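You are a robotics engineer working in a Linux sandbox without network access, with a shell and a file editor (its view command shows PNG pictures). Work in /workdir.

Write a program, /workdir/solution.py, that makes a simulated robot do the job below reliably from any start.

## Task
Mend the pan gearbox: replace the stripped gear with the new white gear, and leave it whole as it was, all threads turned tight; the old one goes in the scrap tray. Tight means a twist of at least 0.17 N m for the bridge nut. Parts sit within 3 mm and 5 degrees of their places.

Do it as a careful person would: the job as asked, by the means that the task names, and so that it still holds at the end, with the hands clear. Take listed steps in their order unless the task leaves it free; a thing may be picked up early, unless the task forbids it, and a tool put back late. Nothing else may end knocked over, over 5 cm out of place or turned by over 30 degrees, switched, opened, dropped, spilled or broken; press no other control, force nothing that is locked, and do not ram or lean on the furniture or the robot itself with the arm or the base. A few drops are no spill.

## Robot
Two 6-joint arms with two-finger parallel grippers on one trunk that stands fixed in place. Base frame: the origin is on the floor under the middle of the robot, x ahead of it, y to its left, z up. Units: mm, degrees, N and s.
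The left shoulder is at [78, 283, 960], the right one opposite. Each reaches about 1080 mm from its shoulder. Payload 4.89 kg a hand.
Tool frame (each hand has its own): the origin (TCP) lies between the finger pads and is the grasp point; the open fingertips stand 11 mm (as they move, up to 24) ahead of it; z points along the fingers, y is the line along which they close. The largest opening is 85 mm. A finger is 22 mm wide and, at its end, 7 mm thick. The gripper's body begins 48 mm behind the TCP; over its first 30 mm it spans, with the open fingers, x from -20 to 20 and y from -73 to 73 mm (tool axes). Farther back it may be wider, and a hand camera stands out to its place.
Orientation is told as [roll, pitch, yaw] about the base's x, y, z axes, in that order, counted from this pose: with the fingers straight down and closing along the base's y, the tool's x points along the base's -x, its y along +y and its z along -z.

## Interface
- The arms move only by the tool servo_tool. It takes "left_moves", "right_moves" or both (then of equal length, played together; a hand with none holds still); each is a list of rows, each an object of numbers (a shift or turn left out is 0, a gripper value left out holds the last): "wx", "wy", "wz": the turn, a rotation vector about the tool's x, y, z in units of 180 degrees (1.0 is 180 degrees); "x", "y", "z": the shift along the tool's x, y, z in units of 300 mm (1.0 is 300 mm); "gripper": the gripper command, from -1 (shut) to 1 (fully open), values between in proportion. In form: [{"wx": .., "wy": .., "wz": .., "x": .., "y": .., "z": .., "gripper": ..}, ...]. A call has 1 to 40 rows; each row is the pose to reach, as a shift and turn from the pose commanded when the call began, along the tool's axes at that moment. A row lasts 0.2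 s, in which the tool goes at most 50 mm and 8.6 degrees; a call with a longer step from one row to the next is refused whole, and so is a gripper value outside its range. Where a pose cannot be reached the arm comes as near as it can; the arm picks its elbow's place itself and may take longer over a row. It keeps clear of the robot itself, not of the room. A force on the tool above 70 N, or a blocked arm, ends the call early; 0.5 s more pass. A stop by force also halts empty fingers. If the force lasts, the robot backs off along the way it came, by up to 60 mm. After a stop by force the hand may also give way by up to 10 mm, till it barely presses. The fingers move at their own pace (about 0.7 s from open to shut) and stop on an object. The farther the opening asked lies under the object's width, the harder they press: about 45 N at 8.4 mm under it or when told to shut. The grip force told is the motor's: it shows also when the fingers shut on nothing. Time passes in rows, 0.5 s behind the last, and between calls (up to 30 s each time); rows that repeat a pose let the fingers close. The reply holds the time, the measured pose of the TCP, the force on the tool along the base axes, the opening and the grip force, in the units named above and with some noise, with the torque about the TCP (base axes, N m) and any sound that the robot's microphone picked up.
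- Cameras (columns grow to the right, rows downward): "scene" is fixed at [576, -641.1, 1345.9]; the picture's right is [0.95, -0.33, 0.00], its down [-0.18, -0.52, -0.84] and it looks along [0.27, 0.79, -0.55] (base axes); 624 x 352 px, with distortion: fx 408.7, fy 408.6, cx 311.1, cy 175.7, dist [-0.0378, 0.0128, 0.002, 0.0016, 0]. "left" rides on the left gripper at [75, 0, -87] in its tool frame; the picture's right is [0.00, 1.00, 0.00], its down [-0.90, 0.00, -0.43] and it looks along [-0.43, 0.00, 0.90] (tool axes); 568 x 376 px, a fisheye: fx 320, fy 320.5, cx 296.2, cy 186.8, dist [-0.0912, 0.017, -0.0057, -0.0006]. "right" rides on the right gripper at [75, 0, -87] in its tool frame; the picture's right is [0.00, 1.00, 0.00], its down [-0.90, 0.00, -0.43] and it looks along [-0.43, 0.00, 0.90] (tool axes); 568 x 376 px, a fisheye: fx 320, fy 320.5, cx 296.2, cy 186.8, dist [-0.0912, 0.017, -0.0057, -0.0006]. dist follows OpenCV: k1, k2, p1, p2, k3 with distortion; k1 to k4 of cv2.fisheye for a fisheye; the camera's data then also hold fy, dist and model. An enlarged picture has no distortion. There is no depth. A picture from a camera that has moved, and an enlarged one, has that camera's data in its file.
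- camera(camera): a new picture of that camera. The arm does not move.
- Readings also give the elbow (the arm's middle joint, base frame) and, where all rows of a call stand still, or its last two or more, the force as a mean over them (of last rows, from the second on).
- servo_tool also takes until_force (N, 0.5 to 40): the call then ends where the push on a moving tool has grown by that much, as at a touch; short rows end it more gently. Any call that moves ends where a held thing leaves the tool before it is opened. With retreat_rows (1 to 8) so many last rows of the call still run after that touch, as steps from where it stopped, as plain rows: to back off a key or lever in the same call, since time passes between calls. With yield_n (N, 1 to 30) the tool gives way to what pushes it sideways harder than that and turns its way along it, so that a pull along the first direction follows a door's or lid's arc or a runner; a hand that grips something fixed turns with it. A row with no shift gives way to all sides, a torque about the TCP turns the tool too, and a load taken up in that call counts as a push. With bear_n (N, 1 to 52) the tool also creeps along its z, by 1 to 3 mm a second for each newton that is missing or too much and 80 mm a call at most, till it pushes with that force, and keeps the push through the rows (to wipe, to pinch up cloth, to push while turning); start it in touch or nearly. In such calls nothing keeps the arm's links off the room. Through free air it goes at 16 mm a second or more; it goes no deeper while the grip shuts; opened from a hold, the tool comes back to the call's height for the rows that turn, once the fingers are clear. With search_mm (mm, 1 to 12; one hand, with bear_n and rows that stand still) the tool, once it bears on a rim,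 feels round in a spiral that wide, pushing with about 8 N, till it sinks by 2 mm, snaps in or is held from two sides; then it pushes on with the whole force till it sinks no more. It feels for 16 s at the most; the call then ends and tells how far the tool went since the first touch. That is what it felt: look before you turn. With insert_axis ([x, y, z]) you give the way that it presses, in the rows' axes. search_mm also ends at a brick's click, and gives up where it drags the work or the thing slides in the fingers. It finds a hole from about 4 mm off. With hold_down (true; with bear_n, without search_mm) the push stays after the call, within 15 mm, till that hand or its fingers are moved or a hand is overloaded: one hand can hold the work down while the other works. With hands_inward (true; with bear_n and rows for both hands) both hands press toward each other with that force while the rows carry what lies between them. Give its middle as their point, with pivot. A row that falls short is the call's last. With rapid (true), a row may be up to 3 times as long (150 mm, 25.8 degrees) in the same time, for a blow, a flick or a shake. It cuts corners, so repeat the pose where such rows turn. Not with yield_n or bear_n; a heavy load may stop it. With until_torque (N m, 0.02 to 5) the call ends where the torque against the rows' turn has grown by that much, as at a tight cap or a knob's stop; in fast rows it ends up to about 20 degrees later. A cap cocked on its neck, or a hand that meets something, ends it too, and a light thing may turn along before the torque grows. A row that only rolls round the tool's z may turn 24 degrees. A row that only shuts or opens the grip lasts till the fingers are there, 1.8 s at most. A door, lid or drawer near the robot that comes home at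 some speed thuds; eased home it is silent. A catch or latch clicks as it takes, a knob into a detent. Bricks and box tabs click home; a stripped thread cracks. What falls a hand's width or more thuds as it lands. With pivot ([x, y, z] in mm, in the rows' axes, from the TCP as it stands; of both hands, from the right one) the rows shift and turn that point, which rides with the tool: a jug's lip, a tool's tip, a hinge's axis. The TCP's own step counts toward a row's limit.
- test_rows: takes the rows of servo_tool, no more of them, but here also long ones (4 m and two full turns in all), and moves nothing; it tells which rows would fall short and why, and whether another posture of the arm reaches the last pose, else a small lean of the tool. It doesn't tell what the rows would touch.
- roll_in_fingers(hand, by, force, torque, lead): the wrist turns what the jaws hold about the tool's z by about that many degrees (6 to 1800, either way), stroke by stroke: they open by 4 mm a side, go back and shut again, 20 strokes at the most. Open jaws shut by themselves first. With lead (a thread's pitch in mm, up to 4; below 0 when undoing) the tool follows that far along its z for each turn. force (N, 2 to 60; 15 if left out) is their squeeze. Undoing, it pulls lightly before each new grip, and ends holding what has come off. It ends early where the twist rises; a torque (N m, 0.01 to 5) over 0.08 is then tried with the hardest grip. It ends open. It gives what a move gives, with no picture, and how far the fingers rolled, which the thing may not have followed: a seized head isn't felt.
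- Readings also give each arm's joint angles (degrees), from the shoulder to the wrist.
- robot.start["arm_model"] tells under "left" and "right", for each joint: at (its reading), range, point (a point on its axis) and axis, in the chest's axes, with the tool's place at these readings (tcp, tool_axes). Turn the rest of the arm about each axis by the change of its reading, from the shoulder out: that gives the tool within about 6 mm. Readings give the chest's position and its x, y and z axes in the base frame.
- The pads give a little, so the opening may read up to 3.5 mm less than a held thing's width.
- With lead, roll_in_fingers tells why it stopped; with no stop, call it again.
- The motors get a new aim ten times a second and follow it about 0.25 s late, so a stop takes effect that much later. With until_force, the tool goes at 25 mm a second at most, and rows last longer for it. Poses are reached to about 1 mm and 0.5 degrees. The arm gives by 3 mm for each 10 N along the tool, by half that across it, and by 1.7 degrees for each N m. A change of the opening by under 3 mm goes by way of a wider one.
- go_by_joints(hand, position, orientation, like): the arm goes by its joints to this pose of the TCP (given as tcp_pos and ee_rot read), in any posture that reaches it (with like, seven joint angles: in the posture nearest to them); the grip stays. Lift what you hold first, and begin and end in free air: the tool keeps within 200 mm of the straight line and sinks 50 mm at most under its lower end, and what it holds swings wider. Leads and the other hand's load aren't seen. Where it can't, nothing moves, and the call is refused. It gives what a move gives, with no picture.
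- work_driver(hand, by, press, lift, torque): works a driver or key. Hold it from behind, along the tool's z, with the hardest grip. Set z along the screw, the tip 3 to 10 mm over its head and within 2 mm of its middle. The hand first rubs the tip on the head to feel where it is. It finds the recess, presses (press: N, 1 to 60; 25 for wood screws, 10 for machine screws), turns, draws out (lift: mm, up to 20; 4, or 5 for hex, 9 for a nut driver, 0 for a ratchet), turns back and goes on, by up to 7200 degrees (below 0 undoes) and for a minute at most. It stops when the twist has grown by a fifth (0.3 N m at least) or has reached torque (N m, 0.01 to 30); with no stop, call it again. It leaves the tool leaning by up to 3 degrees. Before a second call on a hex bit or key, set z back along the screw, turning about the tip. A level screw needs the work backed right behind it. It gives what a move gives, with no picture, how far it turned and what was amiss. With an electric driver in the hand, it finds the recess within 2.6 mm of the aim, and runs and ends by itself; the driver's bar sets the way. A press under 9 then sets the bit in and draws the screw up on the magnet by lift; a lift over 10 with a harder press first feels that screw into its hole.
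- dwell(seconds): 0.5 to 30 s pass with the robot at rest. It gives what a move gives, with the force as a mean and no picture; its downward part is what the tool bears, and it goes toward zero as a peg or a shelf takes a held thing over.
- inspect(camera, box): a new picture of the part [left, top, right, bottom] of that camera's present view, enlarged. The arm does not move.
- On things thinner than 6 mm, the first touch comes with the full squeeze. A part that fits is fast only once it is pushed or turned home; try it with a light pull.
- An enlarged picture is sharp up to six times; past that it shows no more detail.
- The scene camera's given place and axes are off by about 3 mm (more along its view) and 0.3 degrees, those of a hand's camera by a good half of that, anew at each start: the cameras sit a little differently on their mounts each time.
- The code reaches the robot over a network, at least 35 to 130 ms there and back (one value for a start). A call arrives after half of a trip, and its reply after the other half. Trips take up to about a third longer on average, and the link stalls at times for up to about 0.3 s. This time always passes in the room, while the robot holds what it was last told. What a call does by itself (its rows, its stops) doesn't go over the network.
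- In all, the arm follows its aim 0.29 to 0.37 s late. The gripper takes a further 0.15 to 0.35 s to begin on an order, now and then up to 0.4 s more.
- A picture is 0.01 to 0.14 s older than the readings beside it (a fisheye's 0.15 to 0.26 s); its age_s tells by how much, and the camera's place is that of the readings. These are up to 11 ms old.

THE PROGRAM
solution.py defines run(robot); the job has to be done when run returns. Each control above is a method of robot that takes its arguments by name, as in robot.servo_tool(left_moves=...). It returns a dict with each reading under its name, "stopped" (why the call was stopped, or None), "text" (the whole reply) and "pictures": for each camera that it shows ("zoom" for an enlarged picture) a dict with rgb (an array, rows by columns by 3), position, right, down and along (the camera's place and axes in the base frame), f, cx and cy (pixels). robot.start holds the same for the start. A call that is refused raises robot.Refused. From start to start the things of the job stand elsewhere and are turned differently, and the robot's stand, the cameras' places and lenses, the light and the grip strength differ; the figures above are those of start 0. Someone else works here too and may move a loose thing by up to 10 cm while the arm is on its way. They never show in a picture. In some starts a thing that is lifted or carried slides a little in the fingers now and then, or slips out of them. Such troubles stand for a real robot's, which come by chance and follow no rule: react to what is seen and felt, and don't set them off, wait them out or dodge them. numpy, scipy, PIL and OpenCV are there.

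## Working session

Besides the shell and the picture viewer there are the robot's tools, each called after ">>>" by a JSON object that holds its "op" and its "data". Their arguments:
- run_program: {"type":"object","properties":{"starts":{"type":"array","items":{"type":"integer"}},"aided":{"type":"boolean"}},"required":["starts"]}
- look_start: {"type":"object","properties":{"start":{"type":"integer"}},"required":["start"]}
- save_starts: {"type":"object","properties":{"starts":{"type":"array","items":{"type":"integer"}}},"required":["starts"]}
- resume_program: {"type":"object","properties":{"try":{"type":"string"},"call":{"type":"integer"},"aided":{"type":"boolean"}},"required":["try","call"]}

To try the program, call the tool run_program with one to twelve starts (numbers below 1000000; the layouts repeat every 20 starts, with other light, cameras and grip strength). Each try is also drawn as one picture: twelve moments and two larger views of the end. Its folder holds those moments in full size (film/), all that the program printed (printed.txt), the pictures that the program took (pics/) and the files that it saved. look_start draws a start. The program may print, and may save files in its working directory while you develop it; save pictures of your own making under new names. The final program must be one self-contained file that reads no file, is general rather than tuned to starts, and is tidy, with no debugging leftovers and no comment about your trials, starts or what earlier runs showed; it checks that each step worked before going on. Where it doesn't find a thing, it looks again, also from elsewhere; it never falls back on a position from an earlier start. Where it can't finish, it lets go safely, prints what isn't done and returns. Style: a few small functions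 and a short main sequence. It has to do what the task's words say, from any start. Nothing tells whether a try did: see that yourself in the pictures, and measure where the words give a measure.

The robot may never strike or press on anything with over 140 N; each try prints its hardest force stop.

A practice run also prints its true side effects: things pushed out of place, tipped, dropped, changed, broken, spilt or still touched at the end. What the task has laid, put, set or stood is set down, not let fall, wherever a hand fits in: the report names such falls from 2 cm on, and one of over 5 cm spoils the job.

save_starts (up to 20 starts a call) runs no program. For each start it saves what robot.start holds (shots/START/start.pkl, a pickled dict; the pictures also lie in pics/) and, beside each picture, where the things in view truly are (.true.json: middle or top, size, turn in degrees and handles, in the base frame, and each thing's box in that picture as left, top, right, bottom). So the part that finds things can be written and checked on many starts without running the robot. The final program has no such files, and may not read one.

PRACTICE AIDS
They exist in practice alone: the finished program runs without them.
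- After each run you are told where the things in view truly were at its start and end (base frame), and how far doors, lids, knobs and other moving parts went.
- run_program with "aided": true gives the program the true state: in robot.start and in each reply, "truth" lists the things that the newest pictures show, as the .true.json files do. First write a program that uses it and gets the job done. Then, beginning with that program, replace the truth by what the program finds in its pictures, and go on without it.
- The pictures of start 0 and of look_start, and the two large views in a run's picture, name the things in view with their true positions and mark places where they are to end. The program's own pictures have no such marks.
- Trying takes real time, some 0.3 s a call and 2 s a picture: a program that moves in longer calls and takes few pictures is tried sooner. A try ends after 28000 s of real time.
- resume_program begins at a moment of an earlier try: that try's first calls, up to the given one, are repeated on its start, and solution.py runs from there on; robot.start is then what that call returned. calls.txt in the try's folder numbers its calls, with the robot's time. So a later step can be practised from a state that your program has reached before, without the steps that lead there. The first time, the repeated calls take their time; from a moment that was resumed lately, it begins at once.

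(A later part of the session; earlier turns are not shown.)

```bash
cd /workdir && grep -v -e '^stroke' -e miss -e offset -e '^slow' -e '^regrip' -e '^tighten' runs/008_start6/log.txt | sed -e 's/  */ /g' | cut -c1-210 | awk '/== pick gearbox bridge/{c++} c>=1' | head -150
```

```text
== pick gearbox bridge [798.9 46.75 839. -55.67] right -55.66749579979003 0 521
 truth [('gearbox bridge', [798.0, 47.0, 842.0], -56.0, 0)]
down r 234.6 [797.1 48.4 863.7 0. 0.1 -55.3] [-1.8 1.6 1. ] F [-0.2 -0.1 -0.7] T [ 0. -0.01 0.02] 44.0 0.1 []
grip r 240.5 [796.9 49.4 863.6 0. 0.1 -55.3] [-2. 2.6 0.9] F [ 0.7 -0.8 0.4] T [0.08 0.06 0.02] 29.9 39.9 []
drawn r 242.3 [796.4 48.5 881. 0. 0.1 -55.3] [-2.5 1.7 1.3] F [0.3 0. 0.1] T [0. 0.03 0. ] 29.9 39.5 []
lifted r 243.4 [796.5 47.9 896.4 -0.1 0.1 -55.3] [-2.4 1.1 0.7] F [ 0.5 0.9 -1.1] T [-0.02 0.01 0. ] 29.9 40.0 []
 truth [('gearbox frame', [798.0, 47.0, 800.0], -56.0, 0), ('gearbox bridge', [798.0, 46.0, 874.0], -56.0, 1)]
spot [ 768. -104. 749. 0.]
set r 250.0 [ 763.2 -103.4 773.2 0. 0. 1.1] [-1.5 0.6 -0. ] F [-0.2 -0.4 -0.8] T [ 0. -0.01 0. ] 18.1 0.0 ["stopped in row 7 (right hand): the force on the tool changed by as much as was asked; the commanded po
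 dz [-1.5 0.6 -0.4 0. 0. 1.1]
== pick output gear [816.39 21.16 824. -55.67] right -55.66749579979003 0 565
 truth [('output gear', [815.0, 22.0, 838.0], -56.0, 0)]
down r 264.3 [815.8 21.5 845.1 0.3 0.1 -55.6] [-0.6 0.3 -0.3] F [0.7 0.2 0.4] T [ 0.01 -0.03 0.01] 62.7 0.1 []
grip r 270.5 [815.7 21.6 846.3 0.3 0.1 -55.6] [-0.7 0.4 0.9] F [-0.6 -0.5 -0.1] T [-0.03 0.01 -0.03] 48.0 40.0 []
drawn r 272.5 [817.2 20.3 865.6 0.3 0.1 -55.6] [ 0.8 -0.9 -0.8] F [ 0.6 0. -1. ] T [0.01 0.04 0.03] 48.0 39.8 []
lifted r 273.6 [817.4 20.3 892.3 0.3 0.1 -55.6] [ 1. -0.9 -1.1] F [ 0.7 -0.1 -1.3] T [ 0.01 0.02 -0.02] 48.0 40.2 []
 truth [('gearbox frame', [798.0, 47.0, 800.0], -56.0, 0), ('output gear', [817.0, 21.0, 885.0], -56.0, 1)]
spot [ 816. -168. 749. 0.]
set r 279.9 [ 815.9 -168.7 771.6 0.4 0. 0. ] [ 0.7 -0.7 0. ] F [-0.8 0.9 0.4] T [-0.01 0.01 -0.01] 48.0 39.7 ["stopped in row 6 (right hand): the force on the tool changed by as much as was asked; the commanded
 dz [ 0.7 -0.7 0.3 0.4 0. 0. ]
== pick black gear [797.44 48.9 815. -55.67] right -55.66749579979003 0 616
 truth [('black gear', [796.0, 50.0, 824.0], -56.0, 0)]
down r 291.3 [797.1 48.1 836.4 0.2 0.1 -55.8] [-0.3 -0.8 -0. ] F [-0.2 -0.4 0.3] T [-0.02 0.02 0.01] 63.1 0.0 []
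grip r 295.2 [796.9 49.1 836.7 0.1 0.1 -55.8] [-0.5 0.2 0.2] F [-0.7 -0.5 0. ] T [-0.01 0. -0.01] 47.7 39.7 []
drawn r 297.5 [797.3 48.8 868.4 0.2 0. -55.8] [-0.1 -0.1 0.9] F [ 0.1 -1.2 -0.6] T [-0.01 0. -0.02] 47.7 39.6 []
lifted r 298.7 [797. 48.9 893.9 0.2 0.1 -55.8] [-0.4 -0. 0.5] F [ 0. -0.2 -0.4] T [ 0.01 0. -0.01] 47.7 39.8 []
 truth [('gearbox frame', [798.0, 47.0, 800.0], -56.0, 0), ('black gear', [797.0, 49.0, 881.0], -56.0, 1)]
spot [ 744. -168. 749. 0.]
set r 305.0 [ 744.3 -168. 771. 0.1 -0.4 0.1] [0.8 0. 0. ] F [ 0.2 -0.3 0.7] T [-0.03 -0.04 0.02] 47.7 40.5 ["stopped in row 7 (right hand): the force on the tool changed by as much as was asked; the commanded p
 dz [ 0.8 0. 0.3 0.1 -0.4 0.1]
== pick spacer collar [778.49 76.65 823.7 -55.67] right -55.66749579979003 0 661
 truth [('spacer collar', [777.0, 77.0, 831.0], -56.0, 0)]
down r 315.4 [778.6 76.5 849.9 0.1 0.1 -55.7] [ 0.1 -0.1 0.2] F [ 0.4 -0.2 -0.6] T [-0.04 0. -0.02] 25.8 0.1 []
grip r 317.0 [778.3 76.3 849.9 0. 0.1 -55.6] [-0.2 -0.3 0.2] F [-1.6 -0.7 -0.3] T [-0.03 0.02 -0.02] 12.2 39.4 []
drawn r 318.9 [778.3 76.5 872. 0.1 0.1 -55.7] [-0.2 -0.1 -0. ] F [-0.5 0.2 0.6] T [ 0.01 -0.02 -0.02] 12.2 40.0 []
lifted r 320.1 [777.6 75.9 897.5 0.1 0.1 -55.7] [-0.9 -0.7 -0.5] F [ 0.6 -0.2 0.1] T [-0.01 0. -0.03] 12.2 39.6 []
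 truth [('gearbox frame', [798.0, 47.0, 800.0], -56.0, 0), ('spacer collar', [777.0, 77.0, 879.0], -56.0, 0)]
spot [672. 32. 749. 0.]
set r 326.5 [672.2 32.3 775.1 0.4 -0.2 0. ] [0. 0.3 0. ] F [0.4 0.5 0.3] T [-0.02 0. -0.01] 12.2 39.4 ["stopped in row 7 (right hand): the force on the tool changed by as much as was asked; the commanded pose n
 dz [ 0. 0.3 -0.1 0.4 -0.2 0. ]
== pick stripped gear [778.49 76.65 806. -55.67] right -55.66749579979003 0 711
 truth [('stripped gear', [777.0, 77.0, 815.0], -56.0, 0)]
down r 337.0 [778.4 77.1 827.4 0. 0. -55.5] [-0.1 0.5 -0. ] F [ 0.1 -0.2 -0.5] T [ 0.01 -0.02 0.01] 62.5 0.1 []
grip r 338.4 [778. 76.8 827.5 -0.1 0. -55.5] [-0.5 0.1 0.1] F [-2.2 -0.6 0.8] T [-0.01 0.04 0.01] 48.0 40.2 []
drawn r 341.3 [778. 76.7 867. 0. 0. -55.5] [-0.5 0. -0.4] F [-0.7 0.6 -0.8] T [-0.04 0.02 0.03] 48.0 40.1 []
lifted r 342.5 [779.1 76.9 893.4 0.1 0. -55.5] [ 0.6 0.3 -0. ] F [ 0.5 0.5 -0.3] T [ 0.01 -0.01 0.01] 48.0 40.2 []
 truth [('gearbox frame', [798.0, 47.0, 800.0], -56.0, 0), ('stripped gear', [778.0, 78.0, 881.0], -56.0, 1)]
spot [ 668. -164. 749. 0.]
set r 348.7 [ 667.7 -164.5 771.2 0. -0.4 -0.2] [ 0.1 -0.5 0. ] F [-0.6 -0.1 0.3] T [ 0.03 -0.01 0.06] 48.0 39.7 ["stopped in row 6 (right hand): the force on the tool changed by as much as was asked; the comman
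 dz [ 0.1 -0.5 0.7 0. -0.4 -0.2]
== pick stripped gear [ 668. -164. 749. 0.] left 0 0 755
 truth [('stripped gear', [667.0, -165.0, 758.0], 0.0, 0)]
down l 361.5 [ 668.1 -162.8 770.3 0.1 0. 0. ] [ 0.1 1.2 -0.1] F [-0.1 -0.1 0.2] T [-0.01 -0.03 0.02] 62.9 0.1 []
grip l 367.4 [ 668.1 -162.8 770.5 0.1 0.1 0. ] [0.1 1.2 0.1] F [-1.5 0.7 0.5] T [-0.02 0.02 0.02] 47.9 39.9 []
lifted l 369.0 [ 666.3 -162.6 890.4 0.1 0.1 0.1] [-1.7 1.4 -3. ] F [ 0.1 0.4 -0.3] T [ 0.03 0.01 -0.01] 47.9 39.9 []
set l 376.0 [847.3 261.7 774.5 0.1 0. 0.1] [-0.8 1.7 0. ] F [-0.3 0.4 0.2] T [-0.03 0. 0.01] 47.9 40.3 ["stopped in row 7 (left hand): the force on the tool changed by as much as was asked; the commanded pose n
 dz [-0.8 1.7 0. 0.1 0. 0.1]
== pick white gear [ 818. -253. 749. 69.] right 0 0 799
 truth [('white gear', [818.0, -253.0, 758.0], 69.0, 0)]
down r 393.9 [ 819.3 -255.1 770. -0.1 -0.6 -0.2] [ 1.3 -2.1 -0.4] F [-0.4 0.4 0.5] T [-0.02 0. 0.01] 63.0 0.1 []
grip r 400.1 [ 819.2 -253.8 771.2 0. -0.6 -0.2] [ 1.2 -0.8 0.8] F [-0.4 0.4 1.3] T [0.08 0.01 0.04] 48.6 39.4 []
lifted r 401.7 [ 820. -253.2 891.4 -0.1 -0.5 -0.2] [ 2. -0.2 -2. ] F [ 1.1 -0.3 -0.8] T [0.01 0.03 0. ] 48.6 40.1 []
set r 406.9 [ 693.9 -217.8 771.3 -0.1 -0.6 -0.2] [ 0.7 -1.8 -0. ] F [ 0. -0.9 -0.1] T [0.04 0.01 0.01] 48.6 39.5 ["stopped in row 6 (right hand): the force on the tool changed by as much as was asked; the comma
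 dz [ 0.7 -1.8 0.1 -0.1 -0.6 -0.2]
== pick white gear [ 692. -216. 749. 69.] left 0 0 839
 truth [('white gear', [692.0, -218.0, 758.0], 69.0, 0)]
down l 424.6 [ 694.3 -218.5 770.1 0.1 0.1 0.1] [ 2.3 -2.5 -0.3] F [0.7 0.1 0. ] T [ 0.02 -0.04 -0.02] 62.5 0.0 []
grip l 430.8 [ 694.3 -218.7 770.3 0.1 0.1 0.1] [ 2.3 -2.7 -0.1] F [-0.3 -1.3 0.2] T [-0.01 -0.03 0.01] 49.0 40.1 []
lifted l 432.4 [ 695. -218.1 892.9 0.1 0.1 0.1] [ 3. -2.1 -0.5] F [-0.1 -0.4 -1. ] T [ 0. -0.01 -0.01] 49.0 39.8 []
 truth [('gearbox frame', [798.0, 47.0, 800.0], -56.0, 0)]
 truth [('white gear', [782.0, 74.0, 856.0], 14.0, 0)]
insert l 442.5 [781.8 72. 863.5 0.1 0.1 -55.6] [ 2. -2.7 0. ] F [ 0.6 -0.1 0.4] T [0.01 0.02 0.02] 49.0 39.9 ["stopped in row 6 (left hand): the force on the tool changed by as much as was asked; the commanded 
 d [ 2. -2.7 36.2 0.1 0.1 0.1]
search l 459.8 [785.3 72.7 863.5 0.2 0. -56.2] [0. 0. 0.] F [-0.2 1.2 7.6] T [ 0.05 0.06 -0.02] 49.0 40.1 ['the left tool went since the first touch: [3.2, 0.8, 0.0]']
 d [ 5.5 -2. 36.2 0.2 0. -0.5]
 truth [('gearbox frame', [798.0, 47.0, 800.0], -56.0, 0), ('white gear', [797.0, 70.0, 828.0], 75.0, 90)]
== pick spacer collar [672. 32. 749. 0.] left 0 0 928
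 truth [('spacer collar', [671.0, 32.0, 756.0], 0.0, 0)]
down l 474.9 [671.4 32. 773.9 -0.1 0.1 0.1] [-0.6 0. -1.1] F [-0.6 -0.4 -0.5] T [0. 0.02 0. ] 26.6 0.1 []
grip l 477.7 [672.2 32.1 774.2 -0.1 0.1 0.1] [ 0.3 0.1 -0.6] F [ 0.3 -0.1 0.3] T [ 0. -0.04 0.01] 12.4 39.7 []
lifted l 479.2 [670.6 34.1 898.2 -0.1 0.1 0.1] [-1.4 2.1 0.2] F [ 0.4 -0.2 0. ] T [-0.01 0. -0.05] 12.4 40.0 []
 truth [('gearbox frame', [798.0, 47.0, 800.0], -56.0, 0)]
 truth [('spacer collar', [778.0, 78.0, 858.0], -55.0, 0)]
insert l 488.9 [779.2 76.5 876.3 0.2 -0.1 -55.5] [0.6 0. 4.1] F [0.2 0.8 1.2] T [ 0.01 0.01 -0.01] 12.4 40.0 ["stopped in row 3 (left hand): the force on the tool changed by as much as was asked; the commanded 
 d [ 0.6 0. 27.4 0.2 -0.1 0.2]
search l 506.2 [777.2 75.8 876.2 0.3 0.1 -54.5] [0. 0. 0.] F [0.2 0.3 7.6] T [-0.02 -0.1 -0.02] 12.4 39.5 ['the left tool went since the first touch: [-1.9, -0.7, 0.1]']
 d [-1.4 -0.7 27.3 0.3 0.1 1.2]
 truth [('gearbox frame', [798.0, 47.0, 800.0], -56.0, 0), ('spacer collar', [777.0, 77.0, 813.0], -69.0, 0)]
== pick black gear [ 744. -168. 749. 0.] left 0 0 1023
 truth [('black gear', [744.0, -168.0, 758.0], 0.0, 0)]
down l 521.6 [ 743.3 -168.2 769.5 0.1 -0.1 0. ] [-0.7 -0.2 -0.9] F [-0.2 -0.3 -0.5] T [ 0.03 0.03 -0.01] 62.2 0.1 []
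grip l 527.6 [ 743.3 -168.3 770.8 0.1 -0.1 0. ] [-0.7 -0.3 0.4] F [-0.1 -1.1 0.6] T [ 0.01 0.01 -0.02] 47.9 39.6 []
lifted l 529.2 [ 743.6 -168.5 894.1 0. 0.2 0. ] [-0.4 -0.5 0.7] F [0.4 0.4 0. ] T [ 0. -0.02 0.02] 47.9 40.1 []
 truth [('gearbox frame', [798.0, 47.0, 800.0], -56.0, 0)]
 truth [('black gear', [798.0, 48.0, 860.0], -55.0, 3)]
insert l 539.6 [797.9 48.8 865.6 0.2 0. -55.5] [ 0.9 -0.7 -0. ] F [-0.2 0.1 -1. ] T [ 0.04 0.01 -0.05] 47.9 40.2 ["stopped in row 7 (left hand): the force on the tool changed by as much as was asked; the comman
 d [ 0.9 -0.7 28.8 0.2 0. 0.2]
search l 544.5 [796.3 49.3 858.2 0.3 -0.5 -55.5] [0. 0. 0.] F [0.5 0.4 0.5] T [-0.02 -0.06 -0.02] 47.9 39.8 ['the left tool went since the first touch: [-0.3, 0.1, -0.2]', 'stopped in row 3 (left hand): it sank
 d [-0.7 -0.2 21.4 0.3 -0.5 0.2]
 truth [('gearbox frame', [798.0, 47.0, 800.0], -56.0, 0), ('black gear', [798.0, 47.0, 847.0], -55.0, 22)]
== pick output gear [ 816. -168. 749. 0.] right 0 0 1089
 truth [('output gear', [815.0, -169.0, 763.0], 0.0, 0)]
down r 562.5 [ 816.1 -169. 770.6 0.1 -0.4 -0.2] [ 0.1 -1. 0.2] F [-0.1 0.3 -0.3] T [ 0.03 -0.01 -0.02] 62.7 0.1 []
grip r 568.6 [ 816.4 -169.1 770.7 0.1 -0.4 -0.2] [ 0.4 -1.1 0.3] F [0.6 0.1 0.9] T [ 0.04 -0.01 0. ] 47.7 39.8 []
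lifted r 570.2 [ 815.9 -170.7 892.6 0.1 -0.4 -0.2] [-0.1 -2.7 -0.8] F [-0.4 -0.5 -0.8] T [0.03 0.01 0. ] 47.7 39.8 []
set r 575.4 [ 736.8 -169.4 771. 0.1 -0.4 -0.2] [ 0.4 -1.4 0. ] F [0.3 0.4 0.6] T [ 0.03 -0.01 -0.01] 47.7 39.9 ["stopped in row 7 (right hand): the force on the tool changed by as much as was asked; the command
 dz [ 0.4 -1.4 0.3 0.1 -0.4 -0.2]
== pick output gear [ 736. -168. 749. 0.] left 0 0 1128
 truth [('output gear', [736.0, -169.0, 763.0], 0.0, 0)]
down l 593.3 [ 735.8 -167.8 768.7 -0.1 0.1 0. ] [-0.2 0.2 -1.7] F [-0.4 -0.5 0.5] T [ 0.01 -0.04 0.02] 63.1 0.0 []
grip l 596.0 [ 736. -167.5 770.4 0. 0. 0. ] [0. 0.4 0. ] F [0.3 1. 1.5] T [0.03 0.01 0. ] 47.8 39.8 []
lifted l 597.5 [ 735.5 -167.8 893.1 -0.1 0.1 0. ] [-0.5 0.2 -0.3] F [ 0.4 1.4 -1.1] T [-0.01 0. 0.01] 47.8 40.0 []
 truth [('gearbox frame', [798.0, 47.0, 800.0], -56.0, 0)]
 truth [('output gear', [818.0, 19.0, 862.0], -55.0, 11)]
insert l 608.8 [816.1 20.7 851.4 0. 0. -55.5] [-0.3 -0.5 0. ] F [ 0.6 -0.5 2. ] T [-0.04 -0.06 -0.01] 47.8 39.8 ["stopped in row 12 (left hand): the force on the tool changed by as much as was asked; the comman
 d [-0.3 -0.5 6. 0. 0. 0.2]
search l 613.9 [815.8 20.8 851.5 0.6 -0.9 -55.8] [0. 0. 0.] F [ 0.5 -0.5 1.4] T [-0.02 -0.04 0.01] 47.8 40.3 ['the left tool went since the first touch: [-0.4, 0.1, 0.0]', 'stopped in row 3 (left hand): it sank
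 d [-0.6 -0.4 6.1 0.6 -0.9 -0.1]
 truth [('gearbox frame', [798.0, 47.0, 800.0], -56.0, 0), ('output gear', [820.0, 15.0, 845.0], -55.0, 33)]
== pick gearbox bridge [ 768. -104. 749. 0.] left 0.0 0 1199
 truth [('gearbox bridge', [781.0, -42.0, 764.0], -45.0, 79)]
down l 627.3 [ 767.8 -103.8 773. -0.1 0. 0.3] [-0.2 0.2 0.3] F [-0.3 0.4 0.3] T [0. 0.02 0. ] 44.2 0.1 []
grip l 633.5 [ 767.9 -104. 773.2 0.1 0. -0.1] [-0.1 0. 0.5] F [-0.3 -1.7 2.9] T [-0.07 -0.01 -0.05] 18.4 0.8 []
lifted l 635.0 [ 767.7 -104.2 894.7 0.3 0. 0. ] [-0.3 -0.2 -1. ] F [-0.4 0.6 0.6] T [ 0. -0.02 -0.01] 18.4 0.0 []
 truth [('gearbox frame', [798.0, 47.0, 800.0], -56.0, 0)]
 truth [('gearbox bridge', [781.0, -42.0, 764.0], -45.0, 79)]
insert l 644.5 [798.5 46.9 872.4 0. 0.1 -55.8] [-0.3 0.1 0. ] F [0.3 0.5 0.7] T [ 0.02 0. -0.02] 18.4 0.0 ["stopped in row 8 (left hand): the force on the tool changed by as much as was asked; the commanded pos
 d [-0.3 0.1 9.2 0. 0.1 -0.1]
search l 661.9 [797.1 44. 870.9 0.2 -0.1 -55.2] [0. 0. 0.] F [10.2 4.4 7.2] T [ 0.16 -0.26 0.02] 19.0 5.2 ['the left tool went since the first touch: [-1.5, -3.0, -1.2]']
 d [-1.7 -2.8 7.7 0.2 -0.1 0.5]
 truth [('gearbox frame', [798.0, 47.0, 800.0], -56.0, 0), ('gearbox bridge', [781.0, -43.0, 764.0], -45.0, 80)]
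== pick bridge nut [688. 208. 749. -55.67] left 0 0 1279
 truth [('bridge nut', [685.0, 208.0, 756.0], 14.0, 0), ('bridge nut', [729.0, -51.0, 756.0], 142.0, 0)]
down l 676.8 [688.3 206.6 773.2 -0.2 0. -0.1] [ 0.3 -1.4 -1.2] F [-0.3 -1.5 0.5] T [0. 0.01 0. ] 39.2 0.0 []
grip l 683.0 [687.5 207. 773.6 0.3 0. -0.1] [-0.5 -1. -0.8] F [-0.9 0.7 -0.2] T [ 0.01 -0.01 0.02] 24.1 38.7 []
lifted l 684.5 [688.1 208.3 897.8 0.3 0. -0.1] [0.1 0.3 0.4] F [-0.2 -0.2 -0.2] T [ 0.05 0. -0.02] 24.1 38.5 []
 truth [('gearbox frame', [798.0, 47.0, 800.0], -56.0, 0)]
 truth [('bridge nut', [753.0, 114.0, 861.0], 160.0, 0), ('bridge nut', [729.0, -51.0, 756.0], 142.0, 0)]
insert l 696.6 [750.8 115.7 875.8 0. 0.1 145. ] [-0.6 -1. 0. ] F [-0.2 -0.1 0.8] T [0. 0.01 0.02] 24.1 39.1 ["stopped in row 5 (left hand): the force on the tool changed by as much as was asked; the commanded p
 d [-0.6 -1. 7.2 0. 0.1 0. ]
preload l 697.8 [750.8 115.7 875.7 0. 0.1 145. ] [-0.6 -1. 1.1] F [0.1 0.2 3.1] T [-0.02 0. 0.02] 24.1 38.4 []
tug l 703.1 [ 748.7 118.1 874.3 -0.5 -0.5 -170.1] [-2.7 1.4 -2.4] F [-6.4 5.3 -3.5] T [0.17 0.14 0.05] 24.1 38.6 []
 truth [('bridge nut', [751.0, 119.0, 857.0], -155.0, 0), ('bridge nut', [729.0, -51.0, 756.0], 142.0, 0)]
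 truth [('bridge nut', [751.0, 118.0, 851.0], 115.0, 0), ('bridge nut', [729.0, -51.0, 756.0], 142.0, 0)]
 truth [('gearbox frame', [798.0, 47.0, 800.0], -56.0, 0), ('bridge nut', [751.0, 118.0, 851.0], 26.0, 0), ('bridge nut', [729.0, -51.0, 756.0], 142.0, 0)]
 truth [('gearbox frame', [798.0, 47.0, 800.0], -56.0, 0), ('bridge nut', [751.0, 118.0, 851.0], 20.0, 0), ('bridge nut', [729.0, -51.0, 756.0], 142.0, 0)]
== pick bridge nut [732. -52. 749. -55.67] right 0 0 1505
 truth [('bridge nut', [751.0, 118.0, 851.0], 20.0, 0), ('bridge nut', [729.0, -51.0, 756.0], 142.0, 0)]
down r 789.8 [732.9 -53. 776.2 0.2 -0.4 -0.2] [ 0.9 -1. 0. ] F [-0.8 0.3 0.5] T [ 0.04 -0.03 0.02] 39.1 0.0 ["stopped in row 8 (right hand): the force on the tool changed by as much as was asked; the commanded 
grip r 796.1 [732.7 -52.2 774.4 0. -0.6 -0.1] [ 0.7 -0.2 -0. ] F [-0.6 1.5 3.7] T [ 0.07 0.01 -0.03] 24.4 39.2 []
```

```bash
cd /workdir && cat runs/008_start6/printed.txt | head -30; grep -n -E ' 24[0-9]\.| 25[0-2]\.' runs/008_start6/calls.txt | cut -c1-300; grep -h -o '"stopped[^"]*"\|.heard[^]]*' runs/008_start*/log.txt | cut -c1-100 | sed 's/row [0-9]*/row/' | sort | uniq -c
```

```text
97:97 240.5 s servo_tool
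98:98 242.3 s servo_tool
99:99 243.4 s servo_tool
100:100 243.5 s camera
101:101 246.1 s servo_tool
102:102 247.8 s servo_tool
103:103 250.0 s servo_tool
104:104 251.3 s servo_tool
105:105 252.9 s servo_tool
     11 "stopped in row (left hand): the force on the tool changed by as much as was asked; the commanded
     63 "stopped in row (left hand): the force on the tool changed by as much as was asked; the commanded 
      2 "stopped in row (right hand): the force on the tool changed by as much as was asked; the commande
     52 "stopped in row (right hand): the force on the tool changed by as much as was asked; the commanded
      8 'heard: pop'
      1 'heard: snap', "stopped in row (left hand): the force on the tool changed by as much as was asked;
      2 'heard: snap', "stopped in row (right hand): the force on the tool changed by as much as was asked
      1 'heard: thud'
      1 'heard: thud', 'stopped in row (left hand): the held thing left the tool; the commanded pose is no
```

```bash
cd /workdir && for s in 12 14 34; do echo ==== $s; grep -E '^==|^set|^lifted|truth|^insert|^search|^grip' runs/008_start$s/log.txt | sed -e 's/  */ /g' -e 's/ F \[[^]]*\] T \[[^]]*\]//' -e 's/\["stopped.*//' -e "s/('gearbox frame[^)]*), //" | cut -c1-130 > /tmp/l$s.txt; done; grep -v -E '^grip' /tmp/l12.txt | head -120
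```

```text
==== 12
==== 14
==== 34
== pick turntable hub [884.14 37.79 845. -85.91] left 0 15 10
 truth [('turntable hub', [884.0, 38.0, 853.0], -86.0, 0)]
lifted l 21.0 [885.3 36.8 899.6 0.1 -14.9 0.1] [ 1.2 -1. -0.1] 33.4 40.5 []
 truth [('turntable hub', [885.0, 37.0, 879.0], -86.0, 0)]
set l 26.8 [785. -55.7 777.5 0.1 -14.9 0.1] [ 0.6 0.3 -0. ] 33.4 40.2 
== pick bridge nut [887.99 -16.08 844. -85.91] left -90 15 58
 truth [('bridge nut', [876.0, 153.0, 851.0], -86.0, 0), ('bridge nut', [888.0, -16.0, 851.0], -86.0, 0)]
 truth [('bridge nut', [876.0, 153.0, 851.0], -86.0, 0), ('bridge nut', [887.0, -16.0, 880.0], -71.0, 0)]
set l 224.7 [ 782.7 -107.9 775.3 0. -15. 0.1] [-0.7 0.1 -0. ] 23.7 39.5 
== pick bridge nut [875.86 153.49 844. -85.91] left -170 0 547
 truth [('bridge nut', [876.0, 153.0, 851.0], -86.0, 0), ('bridge nut', [782.0, -108.0, 756.0], -44.0, 0)]
lifted l 302.7 [875.8 153.9 895.4 -0.2 0. 149.9] [-0.1 0.4 -2. ] 24.9 40.2 []
 truth [('bridge nut', [876.0, 154.0, 878.0], -7.0, 0), ('bridge nut', [782.0, -108.0, 756.0], -44.0, 0)]
set l 311.4 [788.8 220.1 773.5 -0.1 -0.1 0.2] [ 0.9 0.1 -0. ] 24.9 40.0 
== pick gearbox bridge [881.93 68.71 839. -85.91] left -85.90860372538162 0 768
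 truth [('gearbox bridge', [882.0, 68.0, 842.0], -86.0, 0)]
lifted l 329.2 [881.5 68.1 895.3 0.1 0. -85.8] [-0.4 -0.6 -0.4] 29.9 40.8 []
 truth [('gearbox bridge', [882.0, 68.0, 874.0], -86.0, 0)]
set l 338.5 [768. 85.2 773.3 -0.1 -0.1 89.8] [0. 1.3 0. ] 29.9 41.1 
== pick output gear [884.14 37.79 824. -85.91] left -85.90860372538162 15 821
 truth [('output gear', [884.0, 38.0, 838.0], -86.0, 0)]
lifted l 359.8 [884.1 37.9 894.7 0. -14.9 -85.9] [-0.1 0.6 -0.9] 48.1 41.1 []
 truth [('output gear', [884.0, 38.0, 885.0], -86.0, 0)]
set l 366.9 [ 723.7 -111.6 773.7 0.1 -15.1 -0.2] [-0.5 0.4 -0. ] 48.1 40.6 
== pick black gear [881.74 71.3 815. -85.91] left -85.90860372538162 0 867
 truth [('black gear', [882.0, 71.0, 824.0], -86.0, 0)]
lifted l 390.0 [881.2 71.7 893.1 -0.2 0.1 -85.9] [-0.5 0.4 -0.3] 47.7 40.5 []
 truth [('black gear', [881.0, 72.0, 881.0], -86.0, 0)]
set l 396.8 [780.4 280.5 770.6 0. 0.3 -0.2] [-0.1 0.5 -0. ] 47.7 40.7 
== pick spacer collar [879.34 104.81 823.7 -85.91] left -85.90860372538162 0 912
 truth [('spacer collar', [879.0, 105.0, 831.0], -86.0, 0)]
lifted l 416.6 [879.8 105.3 899.4 -0.1 0.1 -85.8] [0.5 0.5 1.4] 12.4 41.1 []
 truth [('spacer collar', [880.0, 106.0, 880.0], -85.0, 0)]
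set l 423.9 [722.6 104.9 775.2 0.1 -0.1 0. ] [-1.2 0.9 -0. ] 12.4 41.0 
== pick stripped gear [879.34 104.81 806. -85.91] left -85.90860372538162 0 955
 truth [('stripped gear', [879.0, 105.0, 815.0], -86.0, 0)]
lifted l 444.7 [878.4 105. 894.3 0.1 0. -85.9] [-0.9 0.2 0.9] 48.1 41.2 []
 truth [('stripped gear', [878.0, 105.0, 881.0], -86.0, 0)]
set l 452.2 [ 722.5 -183. 771.1 -0.1 0.1 -0.2] [-1.4 1. -0. ] 48.1 40.9 
== pick stripped gear [ 724. -184. 749. 0.] left 0 0 999
 truth [('stripped gear', [723.0, -183.0, 758.0], 0.0, 0)]
lifted l 468.6 [ 724.1 -182.9 894.6 -0.1 0.1 -0.2] [0.1 1.1 1.2] 48.1 40.8 []
set l 475.5 [880.8 254.3 774.2 0. -0.1 -0.1] [0. 0.3 0. ] 48.1 41.1 
== pick white gear [ 934. -256. 749. 167.] right 0 0 1030
 truth [('white gear', [934.0, -256.0, 758.0], 167.0, 0)]
lifted r 501.3 [ 932.4 -259.6 895.4 -0.1 0. 0.1] [-1.6 -3.6 2. ] 49.4 41.0 []
set r 507.1 [ 719.6 -187.8 772.9 -0.1 0. 0.1] [-2. -3.8 -0. ] 49.4 40.7 
== pick white gear [ 724. -184. 749. 167.] left 0 0 1067
 truth [('white gear', [722.0, -188.0, 758.0], 167.0, 0)]
lifted l 531.7 [ 721.9 -187.1 892.9 0.1 0. -0.1] [-2.1 -3.1 -0.5] 48.4 41.0 []
 truth [('gearbox frame', [882.0, 68.0, 800.0], -86.0, 0)]
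 truth [('white gear', [879.0, 107.0, 856.0], 72.0, 0)]
insert l 542.6 [877.8 105.6 864.9 -0.1 -0.1 -86. ] [-1.4 -1.4 0. ] 48.4 41.2 
search l 547.6 [879.2 104.4 828.1 0.8 0.1 -86. ] [0. 0. 0.] 48.4 41.0 ['the left tool went since the first touch: [1.7, -0.9, -36.
 truth [('white gear', [880.0, 105.0, 815.0], 72.0, 0)]
== pick spacer collar [724. 104. 749. 0.] left 0 0 1125
 truth [('spacer collar', [697.0, 151.0, 756.0], 7.0, 0)]
lifted l 563.1 [724. 104.8 898.5 0. -0.1 0. ] [0. 0.8 0.5] 0.0 29.8 []
 truth [('gearbox frame', [882.0, 68.0, 800.0], -86.0, 0)]
 truth [('spacer collar', [697.0, 151.0, 756.0], 7.0, 0)]
insert l 569.4 [878.8 104.3 866.2 -0.2 -0.1 -85.7] [-0.6 -0.5 -0. ] 0.0 29.7 
search l 586.7 [875.7 103. 865.9 0.2 -0.2 -85.7] [0. 0. 0.] 0.0 29.4 ['the left tool went since the first touch: [-2.8, -1.4, 0.0]
 truth [('spacer collar', [697.0, 151.0, 756.0], 7.0, 0)]
== pick black gear [780. 280. 749. 0.] left 0 0 1188
 truth [('black gear', [780.0, 280.0, 758.0], 0.0, 0)]
lifted l 609.3 [780.3 278.9 892.3 0. 0.1 -0.2] [ 0.3 -1.1 -1.1] 47.9 40.2 []
 truth [('gearbox frame', [882.0, 69.0, 800.0], -86.0, 0)]
 truth [('black gear', [882.0, 72.0, 855.0], -86.0, 0)]
insert l 622.1 [882.3 70.3 841.5 0.1 0.3 -85.8] [ 0.5 -0.1 0. ] 47.9 41.1 
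search l 628.7 [881.2 70.4 836.2 0.6 0. -85.8] [0. 0. 0.] 47.9 40.5 ['the left tool went since the first touch: [-0.9, 0.1, 0.0]',
 truth [('black gear', [881.0, 71.0, 824.0], -86.0, 0)]
== pick output gear [ 724. -112. 749. 0.] left 0 15 1258
 truth [('output gear', [724.0, -111.0, 763.0], 0.0, 0)]
lifted l 648.0 [ 726.6 -110.5 893.3 -0.1 -15.2 0.1] [ 2.1 1.5 -2.3] 48.1 41.1 []
 truth [('gearbox frame', [882.0, 69.0, 800.0], -86.0, 0)]
 truth [('output gear', [884.0, 38.0, 856.0], -86.0, 4)]
insert l 658.9 [884.5 36.1 853.4 0. -15. -86. ] [ 0.3 -1.5 -0. ] 48.1 39.5 
search l 665.7 [883.6 36. 852.6 0.9 -14.5 -85.5] [0. 0. 0.] 48.1 40.0 ['the left tool went since the first touch: [-1.0, -0.3, -0.
 truth [('output gear', [884.0, 37.0, 838.0], -85.0, 0)]
== pick gearbox bridge [768. 84. 749. 90.] left 90.0 0 1318
 truth [('gearbox bridge', [768.0, 86.0, 751.0], 90.0, 0)]
lifted l 687.5 [768.2 85. 897.4 0. -0.1 90. ] [0.2 1. 1.7] 30.1 40.7 []
 truth [('gearbox frame', [882.0, 68.0, 800.0], -86.0, 0)]
 truth [('gearbox bridge', [882.0, 67.0, 860.0], -86.0, 0)]
insert l 701.4 [881.7 69.5 866.4 0. 0.2 -85.7] [-0.2 0.6 0. ] 30.1 40.5 
search l 707.1 [880.8 70.7 862.8 0.8 0. -85.7] [0. 0. 0.] 30.1 40.5 ['the left tool went since the first touch: [-1.2, 1.2, 0.0]',
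 truth [('gearbox bridge', [881.0, 69.0, 842.0], -86.0, 0)]
== pick bridge nut [788. 220. 749. -85.91] left 0 0 1394
 truth [('bridge nut', [789.0, 220.0, 756.0], -156.0, 0), ('bridge nut', [782.0, -108.0, 756.0], -44.0, 0)]
lifted l 724.4 [787.5 219.8 899.8 0.3 -0.2 -0.3] [-0.5 -0.2 2.4] 24.9 40.8 []
 truth [('gearbox frame', [882.0, 68.0, 800.0], -86.0, 0)]
 truth [('bridge nut', [875.0, 153.0, 863.0], -6.0, 0), ('bridge nut', [782.0, -108.0, 756.0], -44.0, 0)]
insert l 736.6 [875.2 154. 875.8 0.2 -0.1 150.2] [-0.2 0.3 0. ] 24.5 40.7 
 truth [('bridge nut', [876.0, 153.0, 856.0], 28.0, 0), ('bridge nut', [782.0, -108.0, 756.0], -44.0, 0)]
 truth [('bridge nut', [876.0, 154.0, 853.0], 149.0, 0), ('bridge nut', [782.0, -108.0, 756.0], -44.0, 0)]
 truth [('bridge nut', [876.0, 154.0, 851.0], -24.0, 0), ('bridge nut', [782.0, -108.0, 756.0], -44.0, 0)]
 truth [('bridge nut', [876.0, 154.0, 851.0], -27.0, 0), ('bridge nut', [782.0, -108.0, 756.0], -44.0, 0)]
== pick bridge nut [ 784. -108. 749. -85.91] left 0 15 1666
 truth [('bridge nut', [876.0, 154.0, 851.0], -27.0, 0), ('bridge nut', [782.0, -108.0, 756.0], -44.0, 0)]
lifted l 846.9 [ 785.8 -106.3 900.4 0.2 -14.7 0. ] [2.1 1.7 0.9] 24.1 40.6 []
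 truth [('gearbox frame', [882.0, 69.0, 800.0], -86.0, 0)]
 truth [('bridge nut', [876.0, 154.0, 851.0], -27.0, 0), ('bridge nut', [887.0, -17.0, 862.0], -19.0, 1)]
insert l 856.1 [890. -15.4 877.2 0.4 -14.9 25. ] [1.2 0.3 0. ] 24.1 40.7 
 truth [('bridge nut', [876.0, 153.0, 851.0], -27.0, 0), ('bridge nut', [888.0, -16.0, 857.0], -134.0, 0)]
 truth [('bridge nut', [876.0, 153.0, 851.0], -26.0, 0), ('bridge nut', [889.0, -16.0, 852.0], 43.0, 0)]
 truth [('bridge nut', [876.0, 153.0, 851.0], -26.0, 0), ('bridge nut', [889.0, -16.0, 851.0], -27.0, 0)]
 truth [('bridge nut', [876.0, 153.0, 851.0], -26.0, 0), ('bridge nut', [889.0, -16.0, 851.0], -33.0, 0)]
== pick turntable hub [784. -56. 749. -85.91] left 0 15 2107
 truth [('turntable hub', [784.0, -55.0, 757.0], -86.0, 0)]
lifted l 1054.1 [784.5 -56.5 899.9 -0.2 -15.1 0. ] [ 0.6 -0.5 0.2] 33.7 40.7 []
 truth [('gearbox frame', [882.0, 69.0, 800.0], -86.0, 0)]
 truth [('turntable hub', [885.0, 36.0, 864.0], -85.0, 1)]
insert l 1064.2 [886.1 37.2 873.8 -0.1 -15.1 0. ] [ 0.4 -0.6 -0. ] 33.7 41.0 ['heard: snap', "stopped in row 9 (left hand): the fo
 truth [('turntable hub', [885.0, 38.0, 853.0], -85.0, 0)]
```

```bash
cd /workdir && grep -v -E "^grip|gearbox frame|^lifted" /tmp/l14.txt | awk '/== pick output/{c++} c>=1' | head -32; echo; echo =====34;  grep -v -E "^grip|gearbox frame" /tmp/l34.txt | awk '/== pick gearbox/{c++} c>=1' | head -64; grep -n heard.*thud runs/008_start*/log.txt | cut -c1-330
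```

```text
== pick output gear [ 748.74 128.12 824. -118.53] left -118.52677271362504 0 493
 truth [('output gear', [749.0, 128.0, 838.0], -119.0, 0)]
 truth [('output gear', [749.0, 131.0, 888.0], -119.0, 0)]
set l 252.6 [824.5 -48.5 774.2 0.1 0.1 -0.1] [ 0.7 -0.5 -0. ] 47.9 41.5 
== pick black gear [ 764.79 157.64 815. -118.53] left -118.52677271362504 0 536
 truth [('black gear', [765.0, 158.0, 824.0], -118.0, 0)]
 truth [('black gear', [763.0, 157.0, 882.0], -118.0, 0)]
set l 283.0 [753. 343.6 770.9 -0.1 -0.1 -0.2] [ 1.4 -0.4 -0. ] 48.2 42.2 
== pick spacer collar [ 780.84 187.17 823.7 -118.53] left -118.52677271362504 0 585
 truth [('spacer collar', [781.0, 188.0, 831.0], -118.0, 0)]
 truth [('spacer collar', [781.0, 189.0, 879.0], -118.0, 0)]
set l 308.7 [691.7 255.8 774.8 0. 0. -0.2] [ 0. -0.2 0. ] 12.1 41.8 
== pick stripped gear [ 780.84 187.17 806. -118.53] left -118.52677271362504 0 627
 truth [('stripped gear', [781.0, 188.0, 815.0], -118.0, 0)]
 truth [('stripped gear', [781.0, 188.0, 815.0], -122.0, 0)]
set l 335.5 [756.9 -71.9 772. 0.3 0. 0.3] [1.3 0.1 0. ] 36.6 0.1 
== pick stripped gear [756. -72. 749. 0.] left 0 0 669
 truth [('stripped gear', [781.0, 188.0, 815.0], -122.0, 0)]
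set l 362.4 [844.9 354.6 775.9 0.3 0. 0.3] [-1.2 -0.4 0. ] 36.5 0.0 
== pick white gear [897. -54. 749. -24.] left -30 15 711
 truth [('white gear', [897.0, -54.0, 758.0], -24.0, 0)]
set l 388.8 [ 786. -108.1 773. 0.3 -14.8 0.1] [ 1.4 -0.1 0. ] 49.0 41.6 
== pick white gear [ 784. -108. 749. 6.] left 0 0 750
 truth [('white gear', [784.0, -108.0, 758.0], 5.0, 0)]
 truth [('white gear', [782.0, 187.0, 857.0], -113.0, 1)]
insert l 420.8 [ 780.8 186.7 848.3 0. 0. -118.4] [ 0.3 0.2 -0. ] 48.9 42.0 
search l 429.3 [ 781.2 186.9 846. 0.4 0. -118.5] [0. 0. 0.] 48.9 41.9 ['the left tool went since the first touch: [-0.1, 0.0, 0.0]
 truth [('white gear', [781.0, 187.0, 833.0], -114.0, 0)]
== pick spacer collar [692. 256. 749. 0.] left 0 0 830
 truth [('spacer collar', [692.0, 256.0, 756.0], 0.0, 0)]
 truth [('spacer collar', [781.0, 188.0, 854.0], -119.0, 0)]
insert l 457.2 [ 780.4 187.2 867.5 0.1 0. -118.4] [-0.5 0. -0. ] 12.8 42.1 

=====34
== pick gearbox bridge [ 763.71 155.02 839. -118.38] left -118.3840601406647 0 455
 truth [('gearbox bridge', [764.0, 155.0, 842.0], -118.0, 0)]
lifted l 208.8 [ 763.5 155.6 895.8 -0.1 0.1 -118.3] [-0.2 0.6 0.1] 30.0 37.7 []
 truth [('gearbox bridge', [763.0, 155.0, 874.0], -118.0, 0)]
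set l 217.4 [827.8 40.5 773. 0. 0. 44.9] [-0.1 0.6 -0. ] 30.0 38.1 
== pick output gear [ 748.98 127.75 824. -118.38] left -118.3840601406647 0 510
 truth [('output gear', [749.0, 128.0, 838.0], -119.0, 0)]
lifted l 237.5 [ 748.7 128. 892.9 0. 0.1 -118.4] [-0.3 0.3 -0.5] 47.7 37.3 []
 truth [('output gear', [749.0, 128.0, 886.0], -118.0, 0)]
set l 244.3 [728.2 -67.2 771.6 0.1 0. -0.2] [ 0.2 0.8 -0. ] 36.4 0.1 
== pick black gear [ 764.95 157.31 815. -118.38] left -118.3840601406647 0 552
 truth [('black gear', [765.0, 157.0, 824.0], -118.0, 0)]
lifted l 259.6 [ 764.9 157.4 893.9 0.2 0. -118.4] [-0. 0.1 0.5] 48.1 37.5 []
 truth [('black gear', [765.0, 157.0, 881.0], -118.0, 1)]
set l 267.3 [747.8 348.1 771.2 0.1 0.2 -0.1] [ 0.2 0.1 -0. ] 48.1 37.9 
== pick spacer collar [ 780.92 186.87 823.7 -118.38] left -118.3840601406647 0 589
 truth [('spacer collar', [781.0, 187.0, 831.0], -118.0, 0)]
lifted l 290.0 [ 781.1 186.1 897.8 0. 0.3 -118.4] [ 0.2 -0.8 -0.2] 12.6 37.1 []
 truth [('spacer collar', [781.0, 187.0, 880.0], -118.0, 0)]
set l 298.0 [884.3 144.2 773.2 0.1 0. 0.2] [-0.1 0.2 0. ] 12.6 37.7 
== pick stripped gear [ 780.92 186.87 806. -118.38] left -118.3840601406647 0 638
 truth [('stripped gear', [781.0, 187.0, 815.0], -118.0, 0)]
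lifted l 313.5 [ 780.3 186.1 893.4 0. 0. -118.3] [-0.6 -0.8 -0. ] 48.0 38.2 []
 truth [('stripped gear', [780.0, 186.0, 881.0], -118.0, 1)]
set l 321.1 [819.4 -56. 770.4 0.1 -0.1 -0.3] [-0.1 0. -0. ] 48.0 37.7 
== pick stripped gear [820. -56. 749. 0.] left 0 0 684
 truth [('stripped gear', [820.0, -56.0, 758.0], 0.0, 0)]
lifted l 335.4 [819.5 -56.8 893.2 0.1 -0.1 0.2] [-0.5 -0.8 -0.2] 47.9 37.6 []
set l 341.8 [846.5 352.6 775.7 0.1 -0.1 0.2] [ 0.5 -1.4 0. ] 36.4 0.0 
== pick white gear [897. -54. 749. -24.] left -30 15 717
 truth [('white gear', [897.0, -54.0, 758.0], -24.0, 0)]
lifted l 363.2 [895.5 -53.9 896.2 0.1 -15.2 -29.9] [-1.9 0.4 0.6] 48.9 37.6 []
set l 368.6 [821. -56.9 773.4 0.2 -15.3 0. ] [-0. -0.9 0. ] 48.9 37.5 
== pick white gear [820. -56. 749. 6.] left 0 0 762
 truth [('white gear', [820.0, -57.0, 758.0], 6.0, 0)]
lifted l 388.8 [819.4 -57.4 892.7 0. -0.3 0.1] [-0.6 -1.4 -0.7] 48.8 38.0 []
 truth [('white gear', [780.0, 186.0, 856.0], -113.0, 0)]
insert l 399.4 [ 780.2 186.5 863.4 0.1 0. -118.2] [-0.7 -0.4 0. ] 48.8 38.1 
search l 409.7 [ 781.1 188.5 826.9 0.1 -0.5 -118.3] [0. 0. 0.] 48.4 37.2 ['the left tool went since the first touch: [0.5, 1.3, -0
 truth [('white gear', [781.0, 187.0, 815.0], -116.0, 0)]
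== pick spacer collar [884. 144. 749. 0.] left 0 0 851
 truth [('spacer collar', [884.0, 144.0, 756.0], 0.0, 0)]
lifted l 423.2 [884.6 141.9 899.3 0.1 0.1 -0.1] [ 0.6 -2.1 1.3] 12.7 37.6 []
 truth [('spacer collar', [781.0, 187.0, 854.0], -118.0, 0)]
insert l 431.6 [ 781.1 186.4 849.6 0.1 0. -118.2] [ 0.2 -0.4 -0. ] 12.7 37.7 
 truth [('spacer collar', [781.0, 187.0, 831.0], -118.0, 0)]
== pick black gear [748. 348. 749. 0.] left 0 0 896
 truth [('black gear', [748.0, 348.0, 758.0], 0.0, 0)]
lifted l 450.6 [747.6 347.9 893.1 -0.1 0. -0.1] [-0.4 -0.1 -0.3] 47.9 38.1 []
 truth [('black gear', [765.0, 157.0, 857.0], -118.0, 1)]
insert l 462.3 [ 764.8 157.1 836.1 0. 0.1 -118.4] [ 0.1 0.2 -0. ] 47.9 38.1 
 truth [('black gear', [765.0, 157.0, 824.0], -118.0, 0)]
== pick output gear [728. -68. 749. 0.] left 0 0 951
 truth [('output gear', [664.0, 20.0, 763.0], -89.0, 0)]
lifted l 480.6 [728.1 -69.3 893.4 0.1 0. 0.1] [ 0.1 -1.3 -0. ] 36.1 0.1 []
 truth [('output gear', [664.0, 20.0, 763.0], -89.0, 0)]
insert l 490.1 [ 749.2 128.4 842.7 0.2 -0.2 -118.3] [ 0.2 0.6 -0.3] 36.1 0.0 []
 truth [('output gear', [664.0, 20.0, 763.0], -89.0, 0)]
== pick gearbox bridge [828. 40. 749. 45.] left 45.0 0 991
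 truth [('gearbox bridge', [828.0, 41.0, 751.0], 45.0, 0)]
lifted l 503.8 [828.2 40.5 896.7 -0.1 0. 45. ] [0.2 0.5 1. ] 30.0 37.8 []
 truth [('gearbox bridge', [764.0, 155.0, 860.0], -118.0, 1)]
insert l 517.2 [ 763.7 154.7 862.8 0.2 0. -118.2] [0.2 0.1 0. ] 30.0 38.4 
 truth [('gearbox bridge', [764.0, 155.0, 842.0], -118.0, 0)]
runs/008_start14/log.txt:265:lifted       l 520.1 [824.  -51.6 894.1   0.3  -0.1   0. ] [ 0.  -3.6  0.7] F [-0.7  0.8  0. ] T [0.02 0.03 0.01] 37.0 0.1 ['heard: thud', 'stopped in row 4 (left hand): the held thing left the tool; the commanded pose is now the measured one']
runs/008_start14/log.txt:326:stroke 856.1 l 620.3 [ 804.8  229.8  880.7   -0.2   -0.1 -164.9] [ 0.2 -0.   2.1] F [ 1.2  0.1 -0.2] T [0.03 0.02 0.  ] 12.8 0.1 ['heard: thud']
```

```bash
cd /workdir && f() { sed -e 's/  */ /g' | cut -c1-200; }; awk '/== pick output/{c++} c==1' runs/008_start14/log.txt | grep -v miss | head -11 | f; echo ...; awk '/== pick stripped/{c++} c==1' runs/008_start14/log.txt | grep -v miss | head -9 | f; echo ...; awk '/== pick output/{c++} c==2' runs/008_start14/log.txt | grep -v miss | head -9 | f; echo; for s in 0 6 11 12 14 26 31 34; do echo -n "$s: "; grep ' dz ' runs/008_start$s/log.txt | tr -d '[]' | awk '{printf "%s ",$4}'; echo; done; grep -n -E ' (23[5-9]|24[0-5])\.' runs/008_start34/calls.txt | tr '\n' ';'; grep -n -E ' (33[2-9]|34[0-2])\.' runs/008_start34/calls.txt | tr '\n' ';'
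```

```text
== pick output gear [ 748.74 128.12 824. -118.53] left -118.52677271362504 0 493
 truth [('output gear', [749.0, 128.0, 838.0], -119.0, 0)]
down l 241.3 [ 748.4 128.5 844.9 0.1 -0.1 -118.5] [-0.3 0.4 -0.5] F [-0.7 -0.5 -0.8] T [0.01 0.01 0.03] 62.3 0.1 []
grip l 242.7 [ 748.5 128.5 845.1 0.1 -0.1 -118.5] [-0.2 0.4 -0.3] F [-0.1 0. -0.1] T [ 0. -0.03 -0.01] 47.9 41.7 []
 offset [ 0.21 -0. 0.35]
drawn l 244.6 [ 749.3 129.7 866.5 0.1 -0.1 -118.5] [0.6 1.6 0.1] F [-0.9 -0.4 -0.6] T [ 0. 0.01 -0.02] 47.9 41.7 []
lifted l 245.6 [ 748.8 131.4 894.9 0.1 -0.1 -118.5] [0.1 3.3 1.5] F [-0.2 -0.7 -0.8] T [-0.02 0.01 0. ] 47.9 42.1 []
 truth [('gearbox frame', [764.0, 155.0, 800.0], -118.0, 0), ('output gear', [749.0, 131.0, 888.0], -119.0, 0)]
spot [824. -48. 749. 0.]
set l 252.6 [824.5 -48.5 774.2 0.1 0.1 -0.1] [ 0.7 -0.5 -0. ] F [-0.1 0.1 0.1] T [-0.02 -0.04 0. ] 47.9 41.5 ["stopped in row 4 (left hand): the force on the tool changed by as much as was asked; the 
 dz [ 0.7 -0.5 4.1 0.1 0.1 -0.1]
...
== pick stripped gear [ 780.84 187.17 806. -118.53] left -118.52677271362504 0 627
 truth [('stripped gear', [781.0, 188.0, 815.0], -118.0, 0)]
down l 323.1 [ 781.1 187.5 827.7 -0.2 0.1 -118.4] [0.3 0.3 0.3] F [ 0.6 -0.5 -0.5] T [ 0.02 0.01 -0.02] 62.8 0.1 []
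grip l 324.5 [ 781. 187.5 827.8 -0.2 0.2 -118.4] [0.2 0.3 0.3] F [ 0.2 -0.2 -0.1] T [-0.02 -0.02 0.02] 48.3 41.7 []
 offset [ 0.37 -0. -0.35]
drawn l 327.3 [ 781.3 187.1 868.7 -0.2 0.2 -118.4] [ 0.5 -0.1 1.2] F [-0.1 -0.3 -0.4] T [-0.02 0.04 0. ] 36.6 0.0 []
lifted l 328.0 [ 781.6 187.8 867.6 -0.2 0.1 -118.4] [0.8 0.6 0.1] F [ 0.2 -0.6 0.3] T [-0.03 0.04 0.02] 36.6 0.1 ['stopped in row 1 (left hand): the held thing left the tool; the commanded pose is now
 truth [('gearbox frame', [764.0, 155.0, 800.0], -118.0, 0), ('stripped gear', [781.0, 188.0, 815.0], -122.0, 0)]
spot [756. -72. 749. 0.]
...
== pick output gear [824. -48. 749. 0.] left 0 0 1002
 truth [('output gear', [824.0, -48.0, 763.0], 0.0, 0)]
down l 512.8 [822.2 -46.4 770.6 -0.2 0.1 0. ] [-1.8 1.6 0.2] F [-0.1 1. -0.3] T [-0.01 -0.02 0.06] 62.9 0.0 []
grip l 518.3 [823.7 -48. 770.8 0.2 -0.1 0. ] [-0.3 0. 0.4] F [1. 0.1 0.6] T [-0.01 0.03 0.04] 48.0 41.5 []
 offset [ 0.3 0. -0.35]
lifted l 520.1 [824. -51.6 894.1 0.3 -0.1 0. ] [ 0. -3.6 0.7] F [-0.7 0.8 0. ] T [0.02 0.03 0.01] 37.0 0.1 ['heard: thud', 'stopped in row 4 (left hand): the held thing left the tool; the commanded po
 truth [('gearbox frame', [764.0, 155.0, 800.0], -118.0, 0)]
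 truth [('output gear', [826.0, -56.0, 763.0], 10.0, 0)]
insert l 532.7 [ 750.2 125.3 841.4 0. 0.2 -118.7] [ 1.3 -3.1 -0.4] F [ 1. -0.3 -0.8] T [ 0. -0.04 -0.01] 37.3 0.1 []

0: -0.6 0.3 -1.5 0.1 0. 0.1 -0.3 
6: -0.6 0.9 -0.4 -0.4 0.3 0.3 -0.1 0.7 0. 0.1 0.3 
11: -0.3 -1. -0.5 0. 0.2 0.7 -0.5 0.2 -0.1 -0.2 
12: -0.3 -1.6 -0.4 0. 0.5 0.9 -0.4 0.2 -0.2 0.1 
14: -0.2 4.4 -0.7 0.1 4.1 0.5 -0.2 1.2 0.3 0.3 
26: -0.2 -0.1 -1.2 0.2 0.5 0.3 -0.4 0.5 0.1 0.3 -0.1 -0.1 0. 
31: -0.3 -0.8 9. 0.6 0.4 0.5 0. 
34: -0.3 -0.2 0.2 0.2 1.4 0.1 -1.4 -0.3 1.3 0. 
95:95 236.4 s servo_tool;96:96 237.5 s servo_tool;97:97 237.5 s camera;98:98 239.8 s servo_tool;99:99 242.5 s servo_tool;100:100 244.3 s servo_tool;101:101 245.7 s servo_tool;155:155 332.5 s servo_tool;156:156 334.0 s servo_tool;157:157 335.4 s servo_tool;158:158 338.1 s servo_tool;159:159 339.9 s servo_tool;160:160 341.8 s servo_tool;
```

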